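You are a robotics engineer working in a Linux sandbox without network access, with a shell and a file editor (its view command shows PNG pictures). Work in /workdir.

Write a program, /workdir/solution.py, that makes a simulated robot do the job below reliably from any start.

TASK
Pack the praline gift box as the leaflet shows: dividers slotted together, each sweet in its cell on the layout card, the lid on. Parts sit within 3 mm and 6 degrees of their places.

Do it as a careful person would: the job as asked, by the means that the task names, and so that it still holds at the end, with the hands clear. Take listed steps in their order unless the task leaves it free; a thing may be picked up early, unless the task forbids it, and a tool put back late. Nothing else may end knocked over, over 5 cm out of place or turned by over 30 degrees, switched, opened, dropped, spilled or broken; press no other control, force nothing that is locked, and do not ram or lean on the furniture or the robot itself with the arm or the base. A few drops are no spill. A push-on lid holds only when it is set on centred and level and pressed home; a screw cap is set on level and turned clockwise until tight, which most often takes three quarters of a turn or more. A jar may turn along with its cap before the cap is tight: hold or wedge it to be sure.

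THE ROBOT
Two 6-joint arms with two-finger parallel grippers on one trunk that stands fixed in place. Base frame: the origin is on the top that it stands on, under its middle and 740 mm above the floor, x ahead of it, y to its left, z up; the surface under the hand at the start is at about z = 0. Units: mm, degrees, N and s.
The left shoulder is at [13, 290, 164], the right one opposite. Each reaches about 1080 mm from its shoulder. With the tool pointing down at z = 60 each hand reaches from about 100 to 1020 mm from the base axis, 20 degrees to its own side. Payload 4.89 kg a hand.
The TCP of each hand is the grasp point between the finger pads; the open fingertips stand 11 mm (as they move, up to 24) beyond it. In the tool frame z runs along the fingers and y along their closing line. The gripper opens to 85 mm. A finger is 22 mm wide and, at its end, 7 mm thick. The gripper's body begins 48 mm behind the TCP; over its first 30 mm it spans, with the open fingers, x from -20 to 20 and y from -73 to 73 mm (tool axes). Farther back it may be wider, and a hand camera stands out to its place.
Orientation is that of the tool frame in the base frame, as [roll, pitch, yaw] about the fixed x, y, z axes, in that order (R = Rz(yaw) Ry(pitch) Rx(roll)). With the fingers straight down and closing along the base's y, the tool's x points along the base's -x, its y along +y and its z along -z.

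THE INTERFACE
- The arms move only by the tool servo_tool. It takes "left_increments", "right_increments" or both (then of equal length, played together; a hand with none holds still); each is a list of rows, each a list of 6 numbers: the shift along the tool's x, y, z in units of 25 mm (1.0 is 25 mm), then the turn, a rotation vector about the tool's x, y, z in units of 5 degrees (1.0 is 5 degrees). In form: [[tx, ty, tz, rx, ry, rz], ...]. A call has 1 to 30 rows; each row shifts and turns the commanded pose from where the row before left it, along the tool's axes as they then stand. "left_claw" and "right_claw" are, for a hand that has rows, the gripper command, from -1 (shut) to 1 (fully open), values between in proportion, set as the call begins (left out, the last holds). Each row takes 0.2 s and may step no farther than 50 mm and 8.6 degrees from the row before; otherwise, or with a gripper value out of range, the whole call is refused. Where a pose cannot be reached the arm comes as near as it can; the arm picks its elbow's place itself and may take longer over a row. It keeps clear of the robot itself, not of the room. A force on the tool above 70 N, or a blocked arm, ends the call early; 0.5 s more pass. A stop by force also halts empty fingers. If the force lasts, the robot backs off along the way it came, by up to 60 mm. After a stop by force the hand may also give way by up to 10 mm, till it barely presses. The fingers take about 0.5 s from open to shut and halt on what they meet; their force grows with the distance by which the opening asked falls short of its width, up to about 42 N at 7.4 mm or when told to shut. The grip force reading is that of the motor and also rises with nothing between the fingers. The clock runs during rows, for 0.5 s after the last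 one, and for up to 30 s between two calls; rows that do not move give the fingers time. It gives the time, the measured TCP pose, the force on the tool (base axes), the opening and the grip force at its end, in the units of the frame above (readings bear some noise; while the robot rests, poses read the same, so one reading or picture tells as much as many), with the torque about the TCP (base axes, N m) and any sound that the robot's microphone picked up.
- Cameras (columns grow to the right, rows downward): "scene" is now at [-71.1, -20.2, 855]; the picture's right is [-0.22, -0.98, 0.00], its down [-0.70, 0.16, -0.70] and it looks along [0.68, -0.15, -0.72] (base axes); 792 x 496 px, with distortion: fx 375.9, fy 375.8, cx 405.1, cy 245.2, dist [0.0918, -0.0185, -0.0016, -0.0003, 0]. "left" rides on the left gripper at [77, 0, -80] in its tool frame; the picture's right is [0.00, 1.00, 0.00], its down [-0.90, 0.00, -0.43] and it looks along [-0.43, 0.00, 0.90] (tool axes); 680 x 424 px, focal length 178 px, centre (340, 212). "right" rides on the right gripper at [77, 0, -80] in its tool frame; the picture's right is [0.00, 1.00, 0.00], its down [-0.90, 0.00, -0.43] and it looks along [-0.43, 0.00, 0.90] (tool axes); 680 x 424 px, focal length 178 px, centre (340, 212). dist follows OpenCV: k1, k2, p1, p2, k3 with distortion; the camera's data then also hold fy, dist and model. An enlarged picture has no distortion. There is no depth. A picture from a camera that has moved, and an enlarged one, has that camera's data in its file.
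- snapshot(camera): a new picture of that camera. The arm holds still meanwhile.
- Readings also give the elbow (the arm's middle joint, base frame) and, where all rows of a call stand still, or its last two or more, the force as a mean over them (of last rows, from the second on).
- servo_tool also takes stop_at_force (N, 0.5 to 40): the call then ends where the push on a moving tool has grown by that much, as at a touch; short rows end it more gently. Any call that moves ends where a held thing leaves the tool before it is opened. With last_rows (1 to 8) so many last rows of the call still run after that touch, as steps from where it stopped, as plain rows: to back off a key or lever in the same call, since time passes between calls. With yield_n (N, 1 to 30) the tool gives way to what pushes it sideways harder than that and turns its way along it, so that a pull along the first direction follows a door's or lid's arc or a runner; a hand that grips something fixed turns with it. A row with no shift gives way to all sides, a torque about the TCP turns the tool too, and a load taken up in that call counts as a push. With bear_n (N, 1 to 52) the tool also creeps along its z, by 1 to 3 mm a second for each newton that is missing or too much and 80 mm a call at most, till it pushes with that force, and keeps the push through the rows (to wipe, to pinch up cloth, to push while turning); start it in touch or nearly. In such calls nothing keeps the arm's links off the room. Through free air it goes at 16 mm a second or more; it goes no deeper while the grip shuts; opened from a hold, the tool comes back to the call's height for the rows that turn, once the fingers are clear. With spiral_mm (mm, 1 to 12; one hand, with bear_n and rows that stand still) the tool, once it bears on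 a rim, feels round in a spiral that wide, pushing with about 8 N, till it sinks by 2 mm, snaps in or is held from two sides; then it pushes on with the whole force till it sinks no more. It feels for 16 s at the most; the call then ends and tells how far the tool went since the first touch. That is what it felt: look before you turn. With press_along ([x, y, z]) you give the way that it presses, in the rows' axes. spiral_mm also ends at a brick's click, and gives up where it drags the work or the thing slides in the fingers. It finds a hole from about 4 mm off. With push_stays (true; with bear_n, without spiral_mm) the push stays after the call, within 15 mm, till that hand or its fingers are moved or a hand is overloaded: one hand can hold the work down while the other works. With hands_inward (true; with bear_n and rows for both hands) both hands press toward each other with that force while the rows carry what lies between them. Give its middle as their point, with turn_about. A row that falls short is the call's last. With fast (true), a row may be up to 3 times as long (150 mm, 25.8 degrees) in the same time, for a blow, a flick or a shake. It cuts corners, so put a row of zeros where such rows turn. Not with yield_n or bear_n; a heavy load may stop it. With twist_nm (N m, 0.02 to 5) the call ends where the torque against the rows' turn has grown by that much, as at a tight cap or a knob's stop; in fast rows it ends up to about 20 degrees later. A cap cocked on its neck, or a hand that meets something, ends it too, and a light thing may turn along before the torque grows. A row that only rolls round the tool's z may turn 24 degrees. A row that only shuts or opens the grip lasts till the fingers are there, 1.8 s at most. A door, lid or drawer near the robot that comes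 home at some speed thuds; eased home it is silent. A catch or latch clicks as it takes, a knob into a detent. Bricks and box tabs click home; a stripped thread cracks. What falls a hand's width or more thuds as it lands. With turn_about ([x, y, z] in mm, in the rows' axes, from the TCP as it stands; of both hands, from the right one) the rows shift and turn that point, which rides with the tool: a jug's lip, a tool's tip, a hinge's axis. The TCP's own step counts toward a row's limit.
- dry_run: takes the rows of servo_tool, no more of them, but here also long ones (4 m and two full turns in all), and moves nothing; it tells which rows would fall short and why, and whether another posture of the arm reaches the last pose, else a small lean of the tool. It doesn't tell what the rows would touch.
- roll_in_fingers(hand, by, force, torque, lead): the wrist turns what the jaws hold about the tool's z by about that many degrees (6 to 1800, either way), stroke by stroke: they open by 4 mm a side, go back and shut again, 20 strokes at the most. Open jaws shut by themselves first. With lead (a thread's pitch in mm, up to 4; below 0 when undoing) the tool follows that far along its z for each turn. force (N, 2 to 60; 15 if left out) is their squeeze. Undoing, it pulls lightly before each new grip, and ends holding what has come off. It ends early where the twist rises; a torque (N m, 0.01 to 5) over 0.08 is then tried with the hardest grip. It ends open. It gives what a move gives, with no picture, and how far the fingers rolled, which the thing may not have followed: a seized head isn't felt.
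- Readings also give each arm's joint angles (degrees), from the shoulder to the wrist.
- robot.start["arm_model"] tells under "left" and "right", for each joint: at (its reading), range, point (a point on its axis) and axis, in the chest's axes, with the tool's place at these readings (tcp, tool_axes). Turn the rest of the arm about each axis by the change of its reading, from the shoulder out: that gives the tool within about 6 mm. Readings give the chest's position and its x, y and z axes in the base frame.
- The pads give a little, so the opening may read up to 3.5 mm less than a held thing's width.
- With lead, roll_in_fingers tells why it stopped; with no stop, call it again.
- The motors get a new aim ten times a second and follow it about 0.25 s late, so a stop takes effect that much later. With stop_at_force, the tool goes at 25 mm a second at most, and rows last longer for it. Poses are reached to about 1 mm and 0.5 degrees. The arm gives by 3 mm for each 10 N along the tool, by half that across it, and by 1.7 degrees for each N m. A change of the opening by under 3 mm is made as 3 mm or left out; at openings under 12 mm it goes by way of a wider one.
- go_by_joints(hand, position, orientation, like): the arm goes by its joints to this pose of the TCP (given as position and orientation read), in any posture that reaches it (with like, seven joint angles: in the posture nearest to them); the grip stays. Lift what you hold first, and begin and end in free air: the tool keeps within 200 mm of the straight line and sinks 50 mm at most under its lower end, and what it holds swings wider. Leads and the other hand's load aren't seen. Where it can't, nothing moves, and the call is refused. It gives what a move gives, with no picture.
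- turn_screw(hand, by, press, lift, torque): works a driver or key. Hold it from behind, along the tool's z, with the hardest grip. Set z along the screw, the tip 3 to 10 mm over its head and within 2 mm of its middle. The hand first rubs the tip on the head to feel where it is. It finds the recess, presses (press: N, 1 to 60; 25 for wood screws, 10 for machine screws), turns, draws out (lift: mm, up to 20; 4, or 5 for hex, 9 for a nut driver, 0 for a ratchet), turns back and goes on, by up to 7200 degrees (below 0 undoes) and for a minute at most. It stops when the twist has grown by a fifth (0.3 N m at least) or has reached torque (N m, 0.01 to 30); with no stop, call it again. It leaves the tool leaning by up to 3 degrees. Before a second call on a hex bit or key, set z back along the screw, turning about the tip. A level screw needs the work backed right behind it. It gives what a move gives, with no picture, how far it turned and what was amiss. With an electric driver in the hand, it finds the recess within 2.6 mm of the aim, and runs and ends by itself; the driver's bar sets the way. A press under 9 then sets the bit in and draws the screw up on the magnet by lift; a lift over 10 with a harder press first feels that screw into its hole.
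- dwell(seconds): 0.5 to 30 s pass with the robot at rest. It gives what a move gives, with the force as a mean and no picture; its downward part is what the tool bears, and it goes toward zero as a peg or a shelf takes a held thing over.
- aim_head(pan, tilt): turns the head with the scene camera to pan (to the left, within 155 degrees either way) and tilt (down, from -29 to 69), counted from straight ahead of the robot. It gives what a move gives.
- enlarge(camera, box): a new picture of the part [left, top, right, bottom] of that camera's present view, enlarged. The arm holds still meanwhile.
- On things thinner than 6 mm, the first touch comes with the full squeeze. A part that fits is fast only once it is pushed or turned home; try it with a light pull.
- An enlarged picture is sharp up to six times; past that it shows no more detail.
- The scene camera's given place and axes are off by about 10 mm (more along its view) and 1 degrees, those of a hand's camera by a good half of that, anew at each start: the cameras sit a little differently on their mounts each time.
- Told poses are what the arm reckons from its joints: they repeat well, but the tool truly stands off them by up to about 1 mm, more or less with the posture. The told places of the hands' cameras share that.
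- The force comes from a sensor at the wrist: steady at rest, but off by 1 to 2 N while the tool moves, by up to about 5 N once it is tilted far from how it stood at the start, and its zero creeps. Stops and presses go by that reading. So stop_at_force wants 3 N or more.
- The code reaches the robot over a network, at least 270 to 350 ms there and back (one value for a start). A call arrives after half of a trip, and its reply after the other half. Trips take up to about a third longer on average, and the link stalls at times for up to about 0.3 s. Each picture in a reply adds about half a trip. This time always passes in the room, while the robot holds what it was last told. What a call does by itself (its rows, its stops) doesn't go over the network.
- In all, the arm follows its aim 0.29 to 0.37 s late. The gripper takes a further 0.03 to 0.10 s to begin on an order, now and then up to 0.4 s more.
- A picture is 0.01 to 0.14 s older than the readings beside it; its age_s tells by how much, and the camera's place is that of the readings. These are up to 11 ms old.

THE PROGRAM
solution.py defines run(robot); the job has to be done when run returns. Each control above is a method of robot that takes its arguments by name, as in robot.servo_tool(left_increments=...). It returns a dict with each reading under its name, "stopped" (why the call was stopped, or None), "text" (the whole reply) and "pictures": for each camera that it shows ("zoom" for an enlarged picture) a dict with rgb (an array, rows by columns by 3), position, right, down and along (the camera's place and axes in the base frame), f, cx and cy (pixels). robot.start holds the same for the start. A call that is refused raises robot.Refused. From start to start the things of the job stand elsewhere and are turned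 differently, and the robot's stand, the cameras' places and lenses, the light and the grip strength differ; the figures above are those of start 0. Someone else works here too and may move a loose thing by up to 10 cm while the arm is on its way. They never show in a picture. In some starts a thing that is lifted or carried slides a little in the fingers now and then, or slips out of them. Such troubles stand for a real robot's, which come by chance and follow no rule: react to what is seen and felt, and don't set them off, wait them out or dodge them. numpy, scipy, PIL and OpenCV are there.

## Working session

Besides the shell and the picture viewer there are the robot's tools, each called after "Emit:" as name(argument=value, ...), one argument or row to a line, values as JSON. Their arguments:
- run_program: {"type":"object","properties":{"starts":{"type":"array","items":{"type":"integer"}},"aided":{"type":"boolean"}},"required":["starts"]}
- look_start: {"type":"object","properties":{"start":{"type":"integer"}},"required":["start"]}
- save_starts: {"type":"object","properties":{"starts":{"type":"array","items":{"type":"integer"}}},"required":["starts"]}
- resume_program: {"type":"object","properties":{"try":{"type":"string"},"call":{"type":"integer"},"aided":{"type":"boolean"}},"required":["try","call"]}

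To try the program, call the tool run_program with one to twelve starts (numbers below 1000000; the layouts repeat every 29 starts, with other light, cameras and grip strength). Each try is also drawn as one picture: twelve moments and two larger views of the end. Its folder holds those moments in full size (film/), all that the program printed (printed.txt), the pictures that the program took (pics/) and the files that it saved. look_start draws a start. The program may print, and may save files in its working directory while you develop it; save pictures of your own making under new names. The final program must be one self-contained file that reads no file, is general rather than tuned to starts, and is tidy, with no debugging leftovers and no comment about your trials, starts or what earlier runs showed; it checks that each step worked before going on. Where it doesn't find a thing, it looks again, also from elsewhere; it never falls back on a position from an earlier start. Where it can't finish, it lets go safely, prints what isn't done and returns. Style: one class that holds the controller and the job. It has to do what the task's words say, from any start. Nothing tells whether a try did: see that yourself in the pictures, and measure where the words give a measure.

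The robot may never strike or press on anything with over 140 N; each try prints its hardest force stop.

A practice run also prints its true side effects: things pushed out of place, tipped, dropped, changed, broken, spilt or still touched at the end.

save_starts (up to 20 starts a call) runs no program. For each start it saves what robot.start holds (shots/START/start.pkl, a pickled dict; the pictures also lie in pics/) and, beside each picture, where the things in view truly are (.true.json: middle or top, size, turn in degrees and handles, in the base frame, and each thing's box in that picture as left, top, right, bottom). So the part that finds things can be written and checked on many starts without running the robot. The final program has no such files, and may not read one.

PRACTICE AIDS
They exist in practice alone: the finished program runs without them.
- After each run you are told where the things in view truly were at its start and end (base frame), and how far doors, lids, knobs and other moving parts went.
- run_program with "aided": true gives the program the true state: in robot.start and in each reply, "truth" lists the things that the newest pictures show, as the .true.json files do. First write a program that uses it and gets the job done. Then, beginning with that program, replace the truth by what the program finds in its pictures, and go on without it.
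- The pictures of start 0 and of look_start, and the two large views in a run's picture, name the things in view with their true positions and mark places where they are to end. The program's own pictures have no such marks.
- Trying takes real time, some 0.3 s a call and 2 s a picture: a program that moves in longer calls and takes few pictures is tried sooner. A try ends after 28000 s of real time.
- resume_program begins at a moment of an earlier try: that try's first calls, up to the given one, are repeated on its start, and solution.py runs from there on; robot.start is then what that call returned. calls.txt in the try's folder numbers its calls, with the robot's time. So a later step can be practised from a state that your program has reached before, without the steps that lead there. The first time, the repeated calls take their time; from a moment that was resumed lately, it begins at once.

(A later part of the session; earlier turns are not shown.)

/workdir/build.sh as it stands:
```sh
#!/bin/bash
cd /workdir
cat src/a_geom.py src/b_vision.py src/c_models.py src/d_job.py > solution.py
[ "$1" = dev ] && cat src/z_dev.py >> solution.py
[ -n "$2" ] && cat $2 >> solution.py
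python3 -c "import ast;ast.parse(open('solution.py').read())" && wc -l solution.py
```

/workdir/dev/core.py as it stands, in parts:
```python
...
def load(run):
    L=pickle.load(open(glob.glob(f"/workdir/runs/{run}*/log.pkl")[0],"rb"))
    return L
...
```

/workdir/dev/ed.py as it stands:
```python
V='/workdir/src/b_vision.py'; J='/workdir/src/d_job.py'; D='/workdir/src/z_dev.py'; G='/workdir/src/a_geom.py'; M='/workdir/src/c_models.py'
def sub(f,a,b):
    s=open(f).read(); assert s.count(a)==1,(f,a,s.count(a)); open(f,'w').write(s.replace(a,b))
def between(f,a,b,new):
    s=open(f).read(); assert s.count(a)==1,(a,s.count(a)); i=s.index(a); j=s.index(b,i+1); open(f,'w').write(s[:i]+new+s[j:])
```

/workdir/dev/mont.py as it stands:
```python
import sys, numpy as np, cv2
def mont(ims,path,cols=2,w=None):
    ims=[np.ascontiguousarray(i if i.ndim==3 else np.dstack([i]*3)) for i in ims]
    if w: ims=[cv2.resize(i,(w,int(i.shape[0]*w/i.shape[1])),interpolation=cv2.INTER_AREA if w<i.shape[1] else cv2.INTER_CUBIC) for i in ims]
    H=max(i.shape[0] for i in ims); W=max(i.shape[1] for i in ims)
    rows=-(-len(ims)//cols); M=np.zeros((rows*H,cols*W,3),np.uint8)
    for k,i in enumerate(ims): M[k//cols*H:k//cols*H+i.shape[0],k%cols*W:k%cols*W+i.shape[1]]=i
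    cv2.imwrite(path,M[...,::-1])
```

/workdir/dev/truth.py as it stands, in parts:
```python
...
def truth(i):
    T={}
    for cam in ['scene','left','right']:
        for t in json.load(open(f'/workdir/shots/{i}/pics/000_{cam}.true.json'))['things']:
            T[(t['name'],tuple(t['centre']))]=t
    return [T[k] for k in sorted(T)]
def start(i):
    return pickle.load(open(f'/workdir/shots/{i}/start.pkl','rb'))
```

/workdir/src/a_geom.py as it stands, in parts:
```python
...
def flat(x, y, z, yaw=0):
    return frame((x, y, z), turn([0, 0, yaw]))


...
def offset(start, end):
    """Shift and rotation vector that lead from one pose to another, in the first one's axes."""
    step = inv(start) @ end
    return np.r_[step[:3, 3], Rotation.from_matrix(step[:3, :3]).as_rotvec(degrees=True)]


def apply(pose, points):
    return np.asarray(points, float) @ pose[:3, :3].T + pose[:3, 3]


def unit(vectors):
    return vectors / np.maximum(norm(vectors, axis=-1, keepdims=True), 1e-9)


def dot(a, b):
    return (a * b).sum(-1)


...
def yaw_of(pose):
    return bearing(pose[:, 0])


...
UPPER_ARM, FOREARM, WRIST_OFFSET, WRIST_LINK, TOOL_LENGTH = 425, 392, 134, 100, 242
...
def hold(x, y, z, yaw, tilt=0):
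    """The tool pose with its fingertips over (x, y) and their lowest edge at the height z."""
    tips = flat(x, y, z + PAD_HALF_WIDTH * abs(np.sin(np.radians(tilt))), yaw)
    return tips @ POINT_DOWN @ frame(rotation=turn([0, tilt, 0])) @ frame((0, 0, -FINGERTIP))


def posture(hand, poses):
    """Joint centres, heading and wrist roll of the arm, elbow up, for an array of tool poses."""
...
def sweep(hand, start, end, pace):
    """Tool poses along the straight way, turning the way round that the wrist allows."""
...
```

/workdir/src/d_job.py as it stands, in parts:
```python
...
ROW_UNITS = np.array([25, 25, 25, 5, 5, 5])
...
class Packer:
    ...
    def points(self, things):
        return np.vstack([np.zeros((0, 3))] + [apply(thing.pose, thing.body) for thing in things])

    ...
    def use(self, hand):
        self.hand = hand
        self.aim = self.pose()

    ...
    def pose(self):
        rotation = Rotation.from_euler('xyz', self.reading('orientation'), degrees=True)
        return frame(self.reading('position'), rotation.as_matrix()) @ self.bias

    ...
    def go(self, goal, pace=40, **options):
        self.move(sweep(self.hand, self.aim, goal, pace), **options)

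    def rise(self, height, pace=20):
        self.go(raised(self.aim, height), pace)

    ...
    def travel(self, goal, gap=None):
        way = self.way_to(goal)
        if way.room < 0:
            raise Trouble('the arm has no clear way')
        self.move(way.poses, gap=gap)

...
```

```bash
cd /workdir && python3 dev/sum.py 029 1 | cut -c1-260; cat dev/tr.sh; cat dev/showlog.py; cat dev/lr3.py; cat dev/truth.py
```

```text
029_start0 
  longD: ok[-0.4 -0.5 0.2 0.] 
  longD: ok[-0.7 -0. -0.2 0.] 
  short: ok[0.1 -0.2 0.2 0.1] 
  short: jam@153(26.3>16.3) jam@157(25.9>16.0) jam@164(26.2>16.2) ok[-0.1 0. 0.2 -0.1] 
  dark: 1.6N ok[-0.1 -0.2 -0.1 -0.] 
  white: 0.8N 1.0N 2.0N ok[-0. -0.5 1. 0.3] 
  raspb: 0.3N 1.6N ok[0.7 -1. 1. -0.] 
  pista: 1.3N ok[0.2 -0. 0.7 -0.] 
  foile: 0.7N 0.4N 1.7N ok[-0.2 -0.5 1.6 0.] 
  blueb: 1.0N 0.8N 3.1N ok[0.5 -0.6 1.2 0.5] 
  marzi: 2.1N ok[0.5 0.7 0.3 -0.2] 
  lid: NOT#128[2.5 1. 0.1 0.1] LETGO@438#167(could not find the box) LETGO@485#198(could not find the lid) LETGO@530#226(could not find the lid) LETGO@575#254(could not find the lid)
029_start1 
  longD: ok[-0.4 -0.2 0.2 0.] 
  longD: ok[-0.3 -0.1 0.2 0.1] 
  short: jam@123(24.9>9.0) ok[-0.2 -0.3 0.4 -0.2] 
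  short: STOP@143#66(left) ok[0.2 -0.6 0.3 -0.3] 
  dark: LETGO@170#75(the dark has moved) 0.8N 0.4N 1.8N ok[-0.2 0.3 -0.6 0.] 
  white: 1.6N ok[0.1 0.3 0.5 -0.3] 
  raspb: 0.8N 0.7N 1.3N ok[0.3 0.1 1.5 0.] 
  pista: 1.1N ok[0.1 0. -0.1 -0.] 
  foile: 0.7N 1.5N ok[0. -0.4 -0.5 0.] 
  blueb: 0.3N 0.8N STOP@323#115(left) LETGO@329#115(the fingers missed the blueberry) LETGO@363#131(could not measure the blueberry) LETGO@397#147(could not measure the blueberry) LETGO@431#163(could not measure the blueberry) LETGO@465#179(could not measure t
029_start2 
  longD: ok[0.2 -0.6 0.4 -0.] 
  longD: ok[-0.3 -0.4 0.9 -0.1] 
  short: jam@146(26.5>17.0) jam@156(26.1>16.7) ok[0.1 -0.1 0.3 -0.3] 
  short: ok[-0.1 -0.1 0.3 -0.2] 
  dark: 0.7N 1.7N ok[-0.1 0.2 -0.4 -0.] 
  white: 0.9N 0.6N 1.0N STOP@238#92(left) 0.5N LETGO@244#92(the fingers missed the white) LETGO@278#108(could not measure the white) LETGO@310#124(could not measure the white) LETGO@318#127(the white has moved) LETGO@352#143(could not measure the white)
029_start3 
  longD: ok[-0.4 0.1 -0.1 0.2] 
  longD: ok[-0.3 -0.1 0.1 0.] 
  short: ok[0.1 0. -0.3 -0.1] 
  short: ok[-0.3 -0.2 0.1 -0.1] 
  dark: 1.8N ok[0.2 -0.1 -1.1 -0.] 
  white: 0.9N 1.6N ok[-0.5 -0.2 0.6 0.1] 
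  raspb: 1.8N ok[-0.2 -0.1 1.3 -0.] 
  pista: 1.2N ok[-0.1 -0. -0.4 0.] 
  foile: 1.1N ok[0.6 1. -1.1 0.] 
  blueb: 0.7N 1.1N ok[0.3 -0.7 1.1 0.7] 
  marzi: 1.3N ok[-0.7 -0.6 0.3 -0.1] 
  lid: NOT#143[-3.1 -0.4 0.4 -0.1] LETGO@443#186(could not measure the box) LETGO@486#215(could not find the lid) LETGO@530#245(could not find the lid) LETGO@572#273(could not find the lid)
029_start4 
  longD: ok[0.4 -0.3 0.2 0.] 
  longD: ok[-0.1 -0.7 0.4 0.1] 
  short: ok[0.1 -0.7 -0. 0.] 
  short: ok[0.1 0.1 0.9 0.1] 
  dark: 0.9N 0.8N 2.3N ok[-0.8 0.5 -1.3 0.] 
  white: 2.0N ok[0. -0.2 1.2 -0.4] 
  raspb: 1.0N 1.2N ok[-1.2 -0.5 0.4 0.] 
  pista: 1.7N ok[0.4 0.3 0.5 0.] 
  foile: 0.4N 0.5N 1.8N ok[0.1 -1.1 -1.2 0.] 
  blueb: 1.3N ok[-0.6 0.6 1.3 -0.7] 
  marzi: 1.7N ok[0.4 0.3 0.5 0.3] 
  lid: ok[0. -0. -0. -0.]
029_start5 
  longD: ok[-0.3 0.2 -0. -0.] 
  longD: ok[-0. 0.2 0.4 0.] 
  short: jam@132(25.8>16.9) ok[-0.1 -0.1 0.3 0.2] 
  short: ok[0.1 -0.5 -0.1 0.] 
  dark: 1.3N ok[-0.1 0.1 -0.4 0.] 
  white: 1.3N ok[-0.1 0.1 0.1 0.] 
  raspb: 0.3N 2.0N ok[1. 0.2 0.6 0.] 
  pista: 1.2N ok[-0.2 0.4 -0.1 0.] 
  foile: 0.6N 0.5N 1.7N ok[0. 0.8 -1.5 0.] 
  blueb: 1.0N 1.4N ok[0.3 0.5 0.3 1.1] 
  marzi: LETGO@310#121(the arm fell short) LETGO@315#122(the arm fell short) LETGO@320#123(the arm fell short) LETGO@325#124(the arm fell short) LETGO@330#125(the arm fell short)
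#!/bin/bash
# tr.sh RUN  -> compact trace
for r in /workdir/runs/$1*; do echo "#### $r"; sed -n '/mount/p;/=====/,$p' $r/trace.txt | sed -e 's/  */ /g; s/\[ /[/g; s/ \]/]/g; s/<run_path>.Trouble: //; s/the commanded pose is now the measured one//; s/ divider/D/; s/ praline//; s/measure/m/' | cut -c1-${2:-150}; done
import sys,pickle,glob
sys.path.insert(0,'/workdir/dev')
from mont import *
def rgb(l):
    p=l['pic']
    if p['rgb'] is None: p['rgb']=np.ascontiguousarray(cv2.imdecode(p['png'],1)[...,::-1])
    return p['rgb']
if __name__=='__main__':
    run=sys.argv[1]; sel=sys.argv[2].split(',')
    S=[]
    for f in sorted(glob.glob(f'/workdir/runs/{run}*/log.pkl')):
        L=pickle.load(open(f,'rb'))
        for i,l in enumerate(L):
            if any(s=='all' or s==l['tag'] or s==str(i+1) or ('-' in s and int(s.split('-')[0])<=i+1<=int(s.split('-')[1])) or s==l['tag']+':'+l.get('cur','')[:4] for s in sel): S.append((f.split('/')[-2][9:],i+1,l))
    cols=int(sys.argv[3]) if len(sys.argv)>3 else 3; W=min(680,1680//cols); H=W*424//680; ims=[]
    for n,i,l in S[:40]:
        im=rgb(l); k=min(W/im.shape[1],H/im.shape[0]); im=cv2.resize(im,None,fx=k,fy=k,interpolation=cv2.INTER_AREA)
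        cv2.putText(im,f"{n}#{i} {l['tag']}",(3,14),0,.5,(255,0,0),1); ims.append(im)
    mont(ims,'/workdir/dev/a.png',cols); print([rgb(l).shape[:2] for _,_,l in S[:40]])
from kin2 import *
import itertools
for i in (6,9,14,16,17,18,19,20,22,25,27,28):
    T=truth(i); S=stands(T); lid=[t for t in T if 'lid' in t['name']][0]; c=np.r_[lid['centre'][:2],0]; y=lid['yaw']-180
    u=np.array([np.cos(np.radians(y)),np.sin(np.radians(y)),0]); v=np.array([-u[1],u[0],0]); d=c[:2]-[60,420]; brg=np.degrees(np.arctan2(d[1],d[0]))
    out=[]
    for m in (6,12,20):
        best=(-999,)
        for a,b in itertools.product((-1,0,1),(-1,0,1)):
          p=c+a*(68.5-m)*u+b*(65.5-m)*v+Z*33
          for az in range(-40,41,10):
            for t in range(26,62,4):
                R=lean(brg+az,t)@pose(brg+az+180)
                J=joints('left',p-R[:,2]*23.8-R[:,0]*9,R)
                if J:
                    k=slabclear(J,S)
                    if k.min()>best[0]: best=(round(k.min()),int(k.argmin()),a,b,az,t)
        out.append(best)
    # farthest divider
    p=np.array([941+11.7,283-11.7,16]); best=(-999,)
    for off in ():
      p=np.array([941-off*.707,283+off*.707,16]); b2=[]
      for t in (0,10,20,30):
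        R=lean(-45,t)@pose(135); J=joints('left',p-R[:,2]*23.8,R); b2.append(round(slabclear(J,S).min()) if J else None)
      out.append(b2)
    print(i,round(np.hypot(*d)),round(brg),round(y-brg),out)
import json, pickle, numpy as np
def truth(i):
    T={}
    for cam in ['scene','left','right']:
        for t in json.load(open(f'/workdir/shots/{i}/pics/000_{cam}.true.json'))['things']:
            T[(t['name'],tuple(t['centre']))]=t
    return [T[k] for k in sorted(T)]
def start(i):
    return pickle.load(open(f'/workdir/shots/{i}/start.pkl','rb'))
```

```bash
cd /workdir && cat runs/029_start5/printed.txt | tail -20; tail -30 runs/029_start5/calls.txt | cut -c1-260; ls runs/029_start5; grep -n "fell short\|short" runs/029_start5/trace.txt | tail -8
```

```text
Trying again: the arm fell short.
Trying again: the arm fell short.
Trying again: the arm fell short.
Trying again: the arm fell short.
Trying again: the arm fell short.
Gave up: the marzipan bar would not go into its place. Not packed: marzipan bar, lid.
calls 332 pics 125 cpu 146 wall 755
303 615.2 s servo_tool
304 617.5 s servo_tool
305 617.9 s enlarge
306 620.2 s servo_tool
307 620.6 s enlarge
308 624.3 s servo_tool
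309 624.7 s enlarge
310 627.0 s servo_tool
311 628.8 s servo_tool
312 630.4 s servo_tool
313 632.5 s servo_tool
314 632.9 s enlarge
315 635.3 s servo_tool
316 637.0 s servo_tool
317 638.6 s servo_tool
318 641.4 s servo_tool
319 641.7 s enlarge
320 644.1 s servo_tool
321 645.9 s servo_tool
322 647.5 s servo_tool
323 649.7 s servo_tool
324 650.0 s enlarge
325 652.6 s servo_tool
326 654.4 s servo_tool
327 656.0 s servo_tool
328 658.7 s servo_tool
329 659.1 s enlarge
330 661.4 s servo_tool
331 663.2 s servo_tool
332 664.8 s servo_tool
calls.txt
film
film.png
log.pkl
pics
printed.txt
solution.py
trace.txt
120:[148 #76] measure short divider 1 True 1.00 moved [-0.1 -0.   0.  -0. ] err [ 0.5  0.4  0.3 -0. ] 
130:[164 #80] measure short divider 2 True 0.96 moved [ 1.3 -0.5 -0.1  0.2] err [-0.1 -0.3 -0.1 -0.1] slant 0.2
131:[164 #80] IN PLACE short divider True [ 0.1 -0.5 -0.1  0. ]
229:[310 #121] LET GO <run_path>.Trouble: the arm fell short
230:[315 #122] LET GO <run_path>.Trouble: the arm fell short
231:[320 #123] LET GO <run_path>.Trouble: the arm fell short
232:[325 #124] LET GO <run_path>.Trouble: the arm fell short
233:[330 #125] LET GO <run_path>.Trouble: the arm fell short
```

```bash
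cd /workdir/dev && cat > u13.py <<'EOF'
from core import *
L=load('029_start5')
for l in L[118:125]:
    p=l['pose']; a=posture('left',p[None]); print(l['tag'],l['cur'],l['n'],p[:3,3],round(yaw_of(p)),p[:3,2],'wrist',a.wrist[0],'elbow',a.elbow[0],'roll',a.roll,'slack',a.slack, 'head',a.heading)
for n,p in L[120]['poses']: print(n,p[:3,3],round(yaw_of(p)))
s=start(5); print({k:v for k,v in s.items() if k not in('pictures','text','arm_model')})
for i in (3,5,10,24,26):
    print(i,[(t['name'][:5],np.round(t['centre'][:2]).astype(int).tolist(),round(t['yaw'])) for t in truth(i) if 'divider' not in t['name']])
EOF
python3 u13.py
```

```text
inspect blueberry praline 305 [443.8   27.34 107.99] 141 [-0.  0. -1.] wrist [359.35  78.73 350.46] elbow [155.2  361.49 574.05] roll [7.79] slack [317.1] head [-31.57]
inspect blueberry praline 307 [385.89 -42.61 108.4 ] 141 [ 0. -0. -1.] wrist [309.87  23.48 350.1 ] elbow [153.94 337.85 570.27] roll [-2.06] slack [322.85] head [-41.17]
inspect marzipan bar 309 [ 320.44 -222.47  127.33] 92 [ 0. -0. -1.] wrist [ 265.33 -137.99  368.97] elbow [180.9  235.43 527.24] roll [31.38] slack [194.53] head [-56.77]
inspect marzipan bar 314 [ 319.87 -223.07  126.42] 91 [-0. -0. -1.] wrist [ 265.59 -138.41  368.18] elbow [181.27 234.87 526.83] roll [31.84] slack [194.32] head [-56.77]
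inspect marzipan bar 319 [ 320.01 -222.88  127.28] 92 [-0.    0.01 -1.  ] wrist [ 265.62 -140.34  369.75] elbow [181.45 233.87 526.26] roll [31.16] slack [192.04] head [-56.88]
inspect marzipan bar 324 [ 320.06 -223.16  127.44] 92 [-0.  0. -1.] wrist [ 266.19 -139.68  369.7 ] elbow [181.53 234.32 526.46] roll [31.64] slack [192.47] head [-56.79]
inspect marzipan bar 329 [ 320.45 -222.71  127.13] 92 [-0.  0. -1.] wrist [ 265.74 -139.23  369.22] elbow [181.33 234.55 526.64] roll [31.63] slack [193.19] head [-56.81]
mat [350.02  98.64   0.01] 90
box [358.24  85.41   2.01] -84
rack [350.02 313.63   0.01] 90
leaflet [523.42  17.08   0.01] -92
layout card [541.55 445.83   0.01] -106
long divider [375.94  86.95   5.97] 96
long divider [334.2  82.9   6.4] 96
short divider [369.47 107.54   6.35] 6
short divider [373.93  65.43   5.89] 6
dark praline [392.68 131.28   5.63] 0
white praline [396.97  89.52   6.13] 6
raspberry praline [402.31  47.83   6.66] 0
pistachio praline [350.8  127.3    5.88] 0
foiled praline [355.29  85.91   4.48] 0
blueberry praline [359.8   43.85   6.31] 7
marzipan bar [ 277.28 -148.91    3.01] 92
lid [281.49 506.4    0.01] 104
{'stopped': None, 'clock': 0.0, 'left_position': [449.2, 405.2, 281.5], 'left_orientation': [180.0, 0.0, 180.0], 'left_force': [0.0, 0.0, 0.0], 'left_torque': [0.0, 0.0, 0.0], 'left_finger_gap': 85.1, 'left_grip_force': 0.0, 'left_joint angles': [-18.0, -16.9, 0.0, 113.8, 96.9, 90.0, -18.0], 'left_elbow': [-55.0, 375.0, 571.0], 'right_position': [474.3, 9.3, 299.2], 'right_orientation': [180.0, -0.1, 179.9], 'right_force': [0.0, 0.0, 0.0], 'right_torque': [0.0, 0.0, 0.0], 'right_finger_gap': 85.1, 'right_grip_force': 0.1, 'right_joint angles': [33.0, 12.5, 0.0, 83.0, 95.4, 89.9, 33.1], 'right_elbow': [133.0, -364.0, 579.1], 'chest position':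 [0.1, 0.0, 164.0], 'chest axes': [[1.0, -0.0004, 0.0], [0.0004, 1.0, 0.0], [0.0, 0.0, 1.0]]}
3 [('blueb', [365, -186], -100), ('dark ', [415, -176], -90), ('foile', [410, -110], -89), ('gift ', [363, 52], -88), ('layou', [520, 438], -98), ('marzi', [300, -167], -93), ('pista', [360, -242], -65), ('prali', [605, -25], -95), ('raspb', [413, -230], -99), ('ribbo', [299, 455], -115), ('white', [363, -139], -88)]
5 [('blueb', [322, -128], -92), ('dark ', [418, -130], -99), ('foile', [419, -81], -98), ('gift ', [357, 86], -84), ('layou', [605, 427], -106), ('marzi', [277, -149], -90), ('pista', [325, -188], -87), ('prali', [615, 17], -90), ('raspb', [417, -191], -94), ('ribbo', [282, 506], -76), ('white', [354, -82], -76)]
10 [('blueb', [347, -132], -93), ('dark ', [412, -141], -86), ('foile', [410, -64], -74), ('gift ', [363, 112], -91), ('layou', [574, 310], -73), ('marzi', [288, -120], -96), ('pista', [358, -177], -95), ('prali', [619, -68], -89), ('raspb', [404, -194], -83), ('ribbo', [266, 503], -83), ('white', [353, -87], -101)]
24 [('blueb', [363, -132], -81), ('dark ', [420, -130], -88), ('foile', [397, -66], -84), ('gift ', [348, 95], -88), ('layou', [560, 312], -89), ('marzi', [290, -142], -86), ('pista', [361, -180], -66), ('prali', [616, -42], -93), ('raspb', [417, -189], -78), ('ribbo', [425, 533], -83), ('white', [350, -75], -87)]
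26 [('blueb', [356, -124], -91), ('dark ', [415, -128], -87), ('foile', [382, -79], -82), ('gift ', [356, 102], -90), ('layou', [648, 371], -93), ('marzi', [278, -125], -90), ('pista', [357, -176], -77), ('prali', [621, -26], -90), ('raspb', [407, -179], -99), ('ribbo', [483, 498], -84), ('stamp', [952, 650], 90), ('white', [338, -82], -89)]
```

View /workdir/runs/029_start5/film.png

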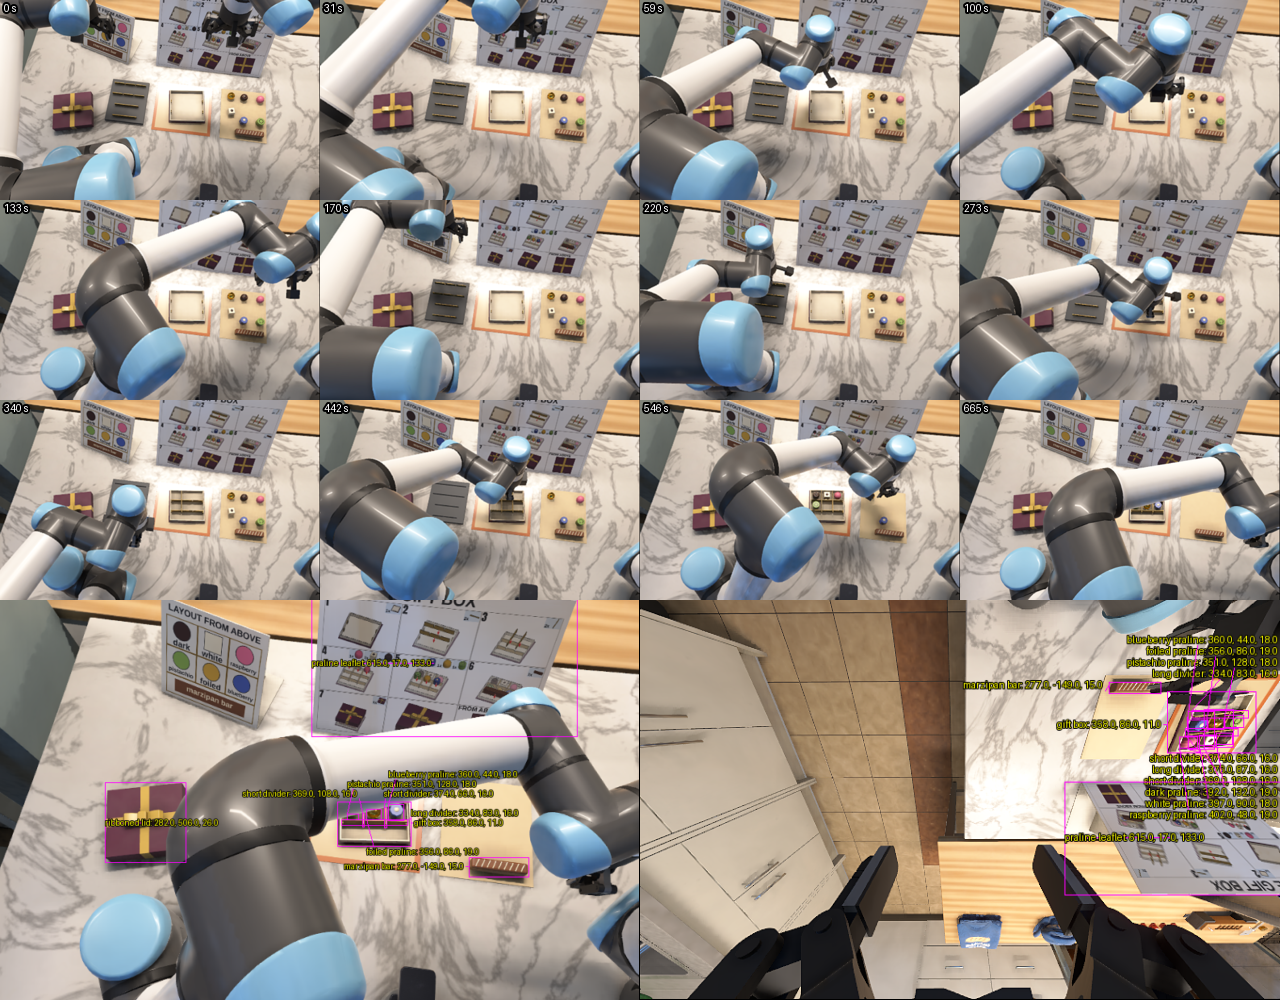

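```bash
cd /workdir && cat > dev/g3.py <<'EOF'


class Dev(Dev):
    def run(s):
        s.use('right'); s.rise(150, 45); s.use('left'); s.rise(150, 45)
        for park in ((420, -560, 400), (250, -720, 400)):
            s.use('right'); s.travel(hold(*park, 180)); print('park', park, s.state['right_elbow'], s.state['right_joint angles'])
            s.use('left'); s.go(hold(400, -100, 300, 92)); s.go(hold(400, -100, 103, 92))
            for x, y, z, yaw in ((320, -223, 103, 92), (280, -223, 103, 92), (230, -223, 103, 92), (230, -150, 103, 92), (200, -100, 103, 92), (230, -223, 103, -88), (230, -223, 103, 180), (270, -170, 13, 92), (270, -170, 13, -88), (230, -170, 13, 92), (200, 0, 13, 180), (160, 0, 103, 180), (300, -330, 103, 92), (360, -330, 103, 92), (400, -400, 103, 92)):
                g = hold(x, y, z, yaw); P = sweep('left', s.aim, g, 30)
                rows = [(offset(a, b) / ROW_UNITS).tolist() for a, b in zip([s.aim, *P], P)]
                r = s.robot.dry_run(left_increments=rows[:30]); a = posture('left', g[None])
                print((x, y, z, yaw), len(rows), 'wrist', a.wrist[0].round(), r['text'][:330])
EOF
./build.sh dev dev/g3.py
```

```text
1308 solution.py
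```

Emit:
run_program(
  starts=[5],
  aided=true,
)

```text
start 5: the program ran to its end; ended at 30 s after 38 calls; force stops 0; side effects: none; picture: runs/031_start5/film.png
truly, at the start (base frame, mm): gift box middle [357.0, 86.0, 11.0], turned -84.0 degrees; long divider middle [372.0, 315.0, 15.0], turned -90.0 degrees; short divider middle [284.0, 315.0, 15.0], turned -90.0 degrees; long divider middle [416.0, 315.0, 15.0], turned -90.0 degrees; short divider middle [328.0, 315.0, 15.0], turned -90.0 degrees; dark praline middle [418.0, -130.0, 16.0], turned -99.0 degrees; white praline middle [354.0, -82.0, 15.0], turned -76.0 degrees; raspberry praline middle [417.0, -191.0, 16.0], turned -94.0 degrees; pistachio praline middle [325.0, -188.0, 15.0], turned -87.0 degrees; foiled praline middle [419.0, -81.0, 16.0], turned -98.0 degrees; blueberry praline middle [322.0, -128.0, 15.0], turned -92.0 degrees; marzipan bar middle [277.0, -149.0, 15.0], turned -90.0 degrees; ribboned lid middle [282.0, 506.0, 26.0], turned -76.0 degrees; praline leaflet middle [615.0, 17.0, 133.0], turned -90.0 degrees; layout card middle [605.0, 427.0, 89.0], turned -106.0 degrees
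truly, at the end (base frame, mm): gift box middle [357.0, 86.0, 11.0], turned -84.0 degrees; long divider middle [372.0, 315.0, 15.0], turned -90.0 degrees; short divider middle [284.0, 315.0, 15.0], turned -90.0 degrees; long divider middle [416.0, 315.0, 15.0], turned -90.0 degrees; short divider middle [328.0, 315.0, 15.0], turned -90.0 degrees; dark praline middle [418.0, -130.0, 16.0], turned -99.0 degrees; white praline middle [354.0, -82.0, 15.0], turned -76.0 degrees; raspberry praline middle [417.0, -191.0, 16.0], turned -94.0 degrees; pistachio praline middle [325.0, -188.0, 15.0], turned -87.0 degrees; foiled praline middle [419.0, -81.0, 16.0], turned -98.0 degrees; blueberry praline middle [322.0, -128.0, 15.0], turned -92.0 degrees; marzipan bar middle [277.0, -149.0, 15.0], turned -90.0 degrees; ribboned lid middle [282.0, 506.0, 26.0], turned -76.0 degrees; praline leaflet middle [615.0, 17.0, 133.0], turned -90.0 degrees
w 10: the arm would meet the other arm; short by 6.0 mm and 2.0 degrees; no clear posture reaches the last pose from here; it does with the tool turned by [-30.0, 0.0, 0.0] degrees about the base axes)
(270, -170, 13, 92) 6 wrist [217. -85. 279.] every row is in reach
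(270, -170, 13, -88) 23 wrist [217. -85. 279.] every row is in reach
(230, -170, 13, 92) 7 wrist [182. -82. 279.] every row is in reach
(200, 0, 13, 180) 11 wrist [141.  81. 279.] every row is in reach
(160, 0, 103, 180) 11 wrist [108.  85. 369.] every row is in reach
(300, -330, 103, 92) 9 wrist [ 254. -241.  369.] left hand would fall short: row 9 (row 9: the arm would meet the other arm; short by 26.0 mm and 0.0 degrees; no clear posture reaches the last pose from here; it does with the tool turned by [0.0, 15.0, 0.0] degrees about the base axes)
(360, -330, 103, 92) 8 wrist [ 308. -245.  369.] every row is in reach
(400, -400, 103, 92) 10 wrist [ 348. -314.  369.] every row is in reach
park (250, -720, 400) [40.2, -271.9, 561.8] [-79.8, -20.5, 0.0, 95.2, 74.7, 89.9, -79.8]
(320, -223, 103, 92) 5 wrist [ 265. -139.  369.] every row is in reach
(280, -223, 103, 92) 6 wrist [ 230. -137.  369.] every row is in reach
(230, -223, 103, 92) 7 wrist [ 185. -133.  369.] every row is in reach
(230, -150, 103, 92) 6 wrist [181. -63. 369.] every row is in reach
(200, -100, 103, 92) 7 wrist [151. -13. 369.] every row is in reach
(230, -223, 103, -88) 23 wrist [ 185. -133.  369.] left hand would fall short: row 21, 22, 23 (row 21: the arm would meet the other arm; short by 9.0 mm and 8.0 degrees; no clear posture reaches the last pose from here; it does with the tool turned by [-15.0, -1.0, 0.0] degrees about the base axes)
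(230, -223, 103, 180) 12 wrist [ 185. -133.  369.] every row is in reach
(270, -170, 13, 92) 6 wrist [217. -85. 279.] every row is in reach
(270, -170, 13, -88) 23 wrist [217. -85. 279.] every row is in reach
(230, -170, 13, 92) 7 wrist [182. -82. 279.] every row is in reach
(200, 0, 13, 180) 12 wrist [141.  81. 279.] every row is in reach
(160, 0, 103, 180) 12 wrist [108.  85. 369.] every row is in reach
(300, -330, 103, 92) 9 wrist [ 254. -241.  369.] left hand would fall short: row 8, 9 (row 8: the arm would meet the other arm; short by 13.0 mm and 0.0 degrees; no clear posture reaches the last pose from here)
(360, -330, 103, 92) 8 wrist [ 308. -245.  369.] every row is in reach
(400, -400, 103, 92) 11 wrist [ 348. -314.  369.] every row is in reach
calls 38 pics 0 cpu 1 wall 18
```

```bash
cd /workdir && cut -c1-200 runs/031_start5/printed.txt | head -16
cat > dev/e_a.py <<'EOF'
from ed import *
between(G,'def clearance(hand','def finger_room','''def limbs(hand, poses):
    """The arm at each tool pose as cones, each with its two ends and its radii there."""
    arm = posture(hand, poses)
    inward, forearm_end = arm.inward, arm.wrist - WRIST_OFFSET * arm.inward

    def tool(x, y, z):
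        return poses[:, :3] @ np.array([x, y, z, 1.])

    return [*[(arm.base + k * inward, arm.elbow + k * inward, 58, 58) for k in (85, 175)],
            *[(arm.elbow + k * inward, forearm_end + k * inward, 56, 42) for k in (-15, 50)],
            (forearm_end - 20 * inward, arm.wrist, 47, 47),
            (arm.wrist - 20 * arm.link, arm.flange, 47, 47),
            (tool(0, 0, -TOOL_LENGTH - 20), tool(0, 0, -105), 47, 42),
            (tool(0, -52, -45), tool(0, 52, -45), 24, 24),
            (tool(30, 0, -100), tool(75, 0, -90), 24, 24)]


def upper_arm(hand, pose):
    """Points round the upper arm, as far off as the robot keeps its other arm."""
    start, end, radius, _ = limbs(hand, pose[None])[1]
    around = (radius + 15) * unit(np.array(list(product((-1, 0, 1), repeat=3))))
    return np.vstack([centre + around for centre in np.linspace(start[0], end[0], 9)])


def clearance(hand, poses, obstacles):
    """For each tool pose, the room that the arm keeps from its limits, the table and the obstacle points."""
    poses = np.array(poses)
    room = posture(hand, poses).slack
    for start, end, first, last in limbs(hand, poses):
        room = np.min([room, start[:, 2] - first - 10, end[:, 2] - last - 10], axis=0)
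        if len(obstacles):
            axis, away = (end - start)[:, None], obstacles - start[:, None]
            share = (dot(away, axis) / dot(axis, axis)).clip(0, 1)
            distance = norm(away - share[..., None] * axis, axis=2) - first - share * (last - first)
            room = np.minimum(room, distance.min(1))
    return room


''')
EOF
cd dev && python3 e_a.py && cat > u14.py <<'EOF'
from core import *
G=((320, -223, 103, 92), (280, -223, 103, 92), (230, -223, 103, 92), (230, -150, 103, 92), (200, -100, 103, 92), (230, -223, 103, -88), (230, -223, 103, 180), (270, -170, 13, 92), (270, -170, 13, -88), (230, -170, 13, 92), (200, 0, 13, 180), (160, 0, 103, 180), (300, -330, 103, 92), (360, -330, 103, 92), (400, -400, 103, 92))
for park in ((420,-560,400),(250,-720,400),(330,-640,400)):
    O=upper_arm('right',hold(*park,180)); print(park, clearance('left',[hold(*g) for g in G],O).round())
EOF
python3 u14.py
```

```text
park (420, -560, 400) [-24.1, -336.0, 571.8] [-41.8, -16.1, 0.0, 92.1, 75.8, 89.7, -41.7]
(320, -223, 103, 92) 5 wrist [ 265. -139.  369.] every row is in reach
(280, -223, 103, 92) 6 wrist [ 230. -137.  369.] every row is in reach
(230, -223, 103, 92) 7 wrist [ 185. -133.  369.] left hand would fall short: row 7 (row 7: the arm would meet the other arm; short by 19.0 mm and 0.0 degrees; no clear posture reaches the last pose fr
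(230, -150, 103, 92) 6 wrist [181. -63. 369.] every row is in reach
(200, -100, 103, 92) 7 wrist [151. -13. 369.] every row is in reach
(230, -223, 103, -88) 23 wrist [ 185. -133.  369.] left hand would fall short: row 17, 18, 19, 20, 21, 22, 23 (row 17: the arm would meet the other arm; short by 4.0 mm and 3.0 degrees; no clear postu
(230, -223, 103, 180) 11 wrist [ 185. -133.  369.] left hand would fall short: row 10, 11 (row 10: the arm would meet the other arm; short by 6.0 mm and 2.0 degrees; no clear posture reaches the last 
(270, -170, 13, 92) 6 wrist [217. -85. 279.] every row is in reach
(270, -170, 13, -88) 23 wrist [217. -85. 279.] every row is in reach
(230, -170, 13, 92) 7 wrist [182. -82. 279.] every row is in reach
(200, 0, 13, 180) 11 wrist [141.  81. 279.] every row is in reach
(160, 0, 103, 180) 11 wrist [108.  85. 369.] every row is in reach
(300, -330, 103, 92) 9 wrist [ 254. -241.  369.] left hand would fall short: row 9 (row 9: the arm would meet the other arm; short by 26.0 mm and 0.0 degrees; no clear posture reaches the last pose fr
(360, -330, 103, 92) 8 wrist [ 308. -245.  369.] every row is in reach
(400, -400, 103, 92) 10 wrist [ 348. -314.  369.] every row is in reach
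(420, -560, 400) [ 19.  -9. -20.  20.  50. -20. -20.  34.  31.   8.  48.  96.  -0.  48.   5.]
(250, -720, 400) [ 15. -12. -24.  32.  81. -24. -24.  48.  48.  45.  48.  96. -44.  -5.   3.]
(330, -640, 400) [ 26.  -5. -40.   9.  41. -40. -40.  26.  26.  14.  48.  96. -30.  -1.   5.]
```

```bash
cd /workdir
grep -h "^G" runs/030_*/printed.txt | sed -e 's/| 0.5:[^|]*| 0.8:[^|]*//; s/| 0.8:.*//' | sort | cut -c1-120; grep -h "gap 0" runs/029_start*/trace.txt | awk '{print $(NF-1), $NF}' | tr '\n' ';'
cd dev; cat > u15.py <<'EOF'
from core import *
ims=[]
for i in (6,9,14,16,17,18,19,20,22,25,27,28):
    im=np.full((420,420,3),255,np.uint8); k=0.5
    px=lambda p:(int((780-p[1])*k),int((1200-p[0])*k))
    for t in truth(i):
        P=flat(*t['centre'][:2],0,t['yaw']); a,b=np.array(t['size'][:2])/2
        q=np.array([px(p) for p in apply(P,[(-a,-b,0),(a,-b,0),(a,b,0),(-a,b,0)])]); cv2.polylines(im,[q],True,(200,0,0) if 'lid' in t['name'] else (0,0,0))
        if 'lid' in t['name']:
            cv2.line(im,px(apply(P,(-34,0,0))),px(apply(P,(34,0,0))),(200,150,0),4); cv2.line(im,px((60,420)),px(t['centre']),(0,0,255)); r=norm(np.array(t['centre'][:2])-(60,420)); c=t['centre']
    P=flat(895,236,0,135); cv2.polylines(im,[np.array([px(p) for p in apply(P,[(-75,-90,0),(75,-90,0),(75,90,0),(-75,90,0)])])],True,(90,90,90))
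    cv2.circle(im,px((60,420)),int(980*k),(0,160,0)); cv2.putText(im,f'{i} r={r:.0f} {c[0]:.0f},{c[1]:.0f}',(5,15),0,.5,(0,0,0)); ims.append(im)
mont(ims,'/workdir/dev/a.png',4)
EOF
python3 u15.py
```

```text
G blueb | 3.2: 6.2 4.0 5.2 0.5!-3.0 0.3 0.2 0.2 0.1 0.1 
G blueb | 3.7: 9.5 6.2 7.6 9.9 6.6 7.9 9.5 6.7 7.8 
G blueb | 4.2: 7.9 8.6 8.5 8.4 7.5 9.0 8.5 8.3 8.6 
G blueb | 4.2: 9.4 8.1 7.7 8.5 8.1 8.6 8.1 8.0 8.3 
G dark  | 3.2: 0.0 0.2 0.0 0.0 0.0 0.1 0.0 0.0 0.1 
G dark  | 3.2: 5.8 5.2 4.7 4.3 0.0!-4.0 0.0 0.0 0.0 0.0 
G dark  | 3.7: 6.7 5.3 6.5 7.7 4.8 6.4 7.2 5.1 5.7 
G dark  | 4.2: 8.2 8.7 8.9 8.9 8.5 8.8 8.8 8.2 8.3 
G foile | 3.2: 5.7 5.2 3.4!-2.6 6.8 1.2 2.5 1.8 2.2 1.3 
G foile | 3.7: 6.7 6.5 7.2 7.0 6.7 6.8 6.4 7.0 7.3 
G foile | 3.7: 8.6 9.4 6.4 7.1 8.0 8.0 9.0 9.9 6.3 
G foile | 4.2: 7.4 7.5 7.9 7.3 7.2 7.9 7.2 8.4 7.0 
G marzi | 3.2: 7.2 8.1 8.6 8.3 8.3 9.3 7.9 8.7 8.4 
G marzi | 3.2: 8.4 8.8 8.5 7.5 8.0 8.5 8.2 8.5 8.5 
G marzi | 3.7: 9.9 9.6 8.9 9.2 9.3 9.2 9.1 9.0 9.7 
G marzi | 4.2: 12.5 12.8 13.2 12.5 12.6 12.9 12.3 13.4 13.2 
G pista | 3.2: 5.7 7.3 5.8 7.1 8.9 5.6 7.3 8.8 6.2 
G pista | 3.2: 6.9 7.7 7.9 7.6 7.0 7.4 7.7 7.4 7.3 
G pista | 3.7: 6.2 6.6 6.2 6.2 7.1 7.4 6.7 7.8 6.6 
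G pista | 4.2: 8.8 8.8 11.2 9.8 9.5 8.9 8.4 11.0 9.7 
G raspb | 3.2: 5.9 4.2 4.9 3.3 0.0!-3.4 0.1 0.1 0.0 0.1 
G raspb | 3.7: 5.8 7.9 8.3 8.8 6.1 7.7 5.7 7.1 5.3 
G raspb | 4.2: 8.4 9.8 9.9 8.9 8.4 8.0 8.0 9.1 9.1 
G raspb | 4.2: 8.5 8.2 8.6 8.2 8.2 8.2 8.3 7.9 7.6 
G white | 3.2: 8.1 6.4 7.5 9.4 6.1 8.0 10.3 6.4 7.3 
G white | 3.7: 10.0 9.8 9.1 8.2 7.8 8.3 9.8 9.8 8.8 
G white | 3.7: 7.8 8.1 8.2 8.0 8.1 8.5 8.6 8.4 8.1 
G white | 4.2: 8.9 9.2 9.5 9.4 9.1 8.8 9.8 9.1 9.1 
2.0 35.8;2.0 35.6;2.0 35.8;2.0 35.5;19.9 42.6;1.9 28.0;1.9 27.4;1.9 27.7;1.9 27.6;1.9 28.0;1.9 20.3;1.9 21.4;1.9 20.3;1.9 20.4;2.0 34.7;2.0 34.9;2.0 34.3;2.0 34.2;19.9 41.0;2.0 37.5;2.0 37.5;2.0 37.4;2.0 37.5;19.9 43.9;2.1 34.4;2.1 34.5;2.1 34.2;2.1 34.6;
```

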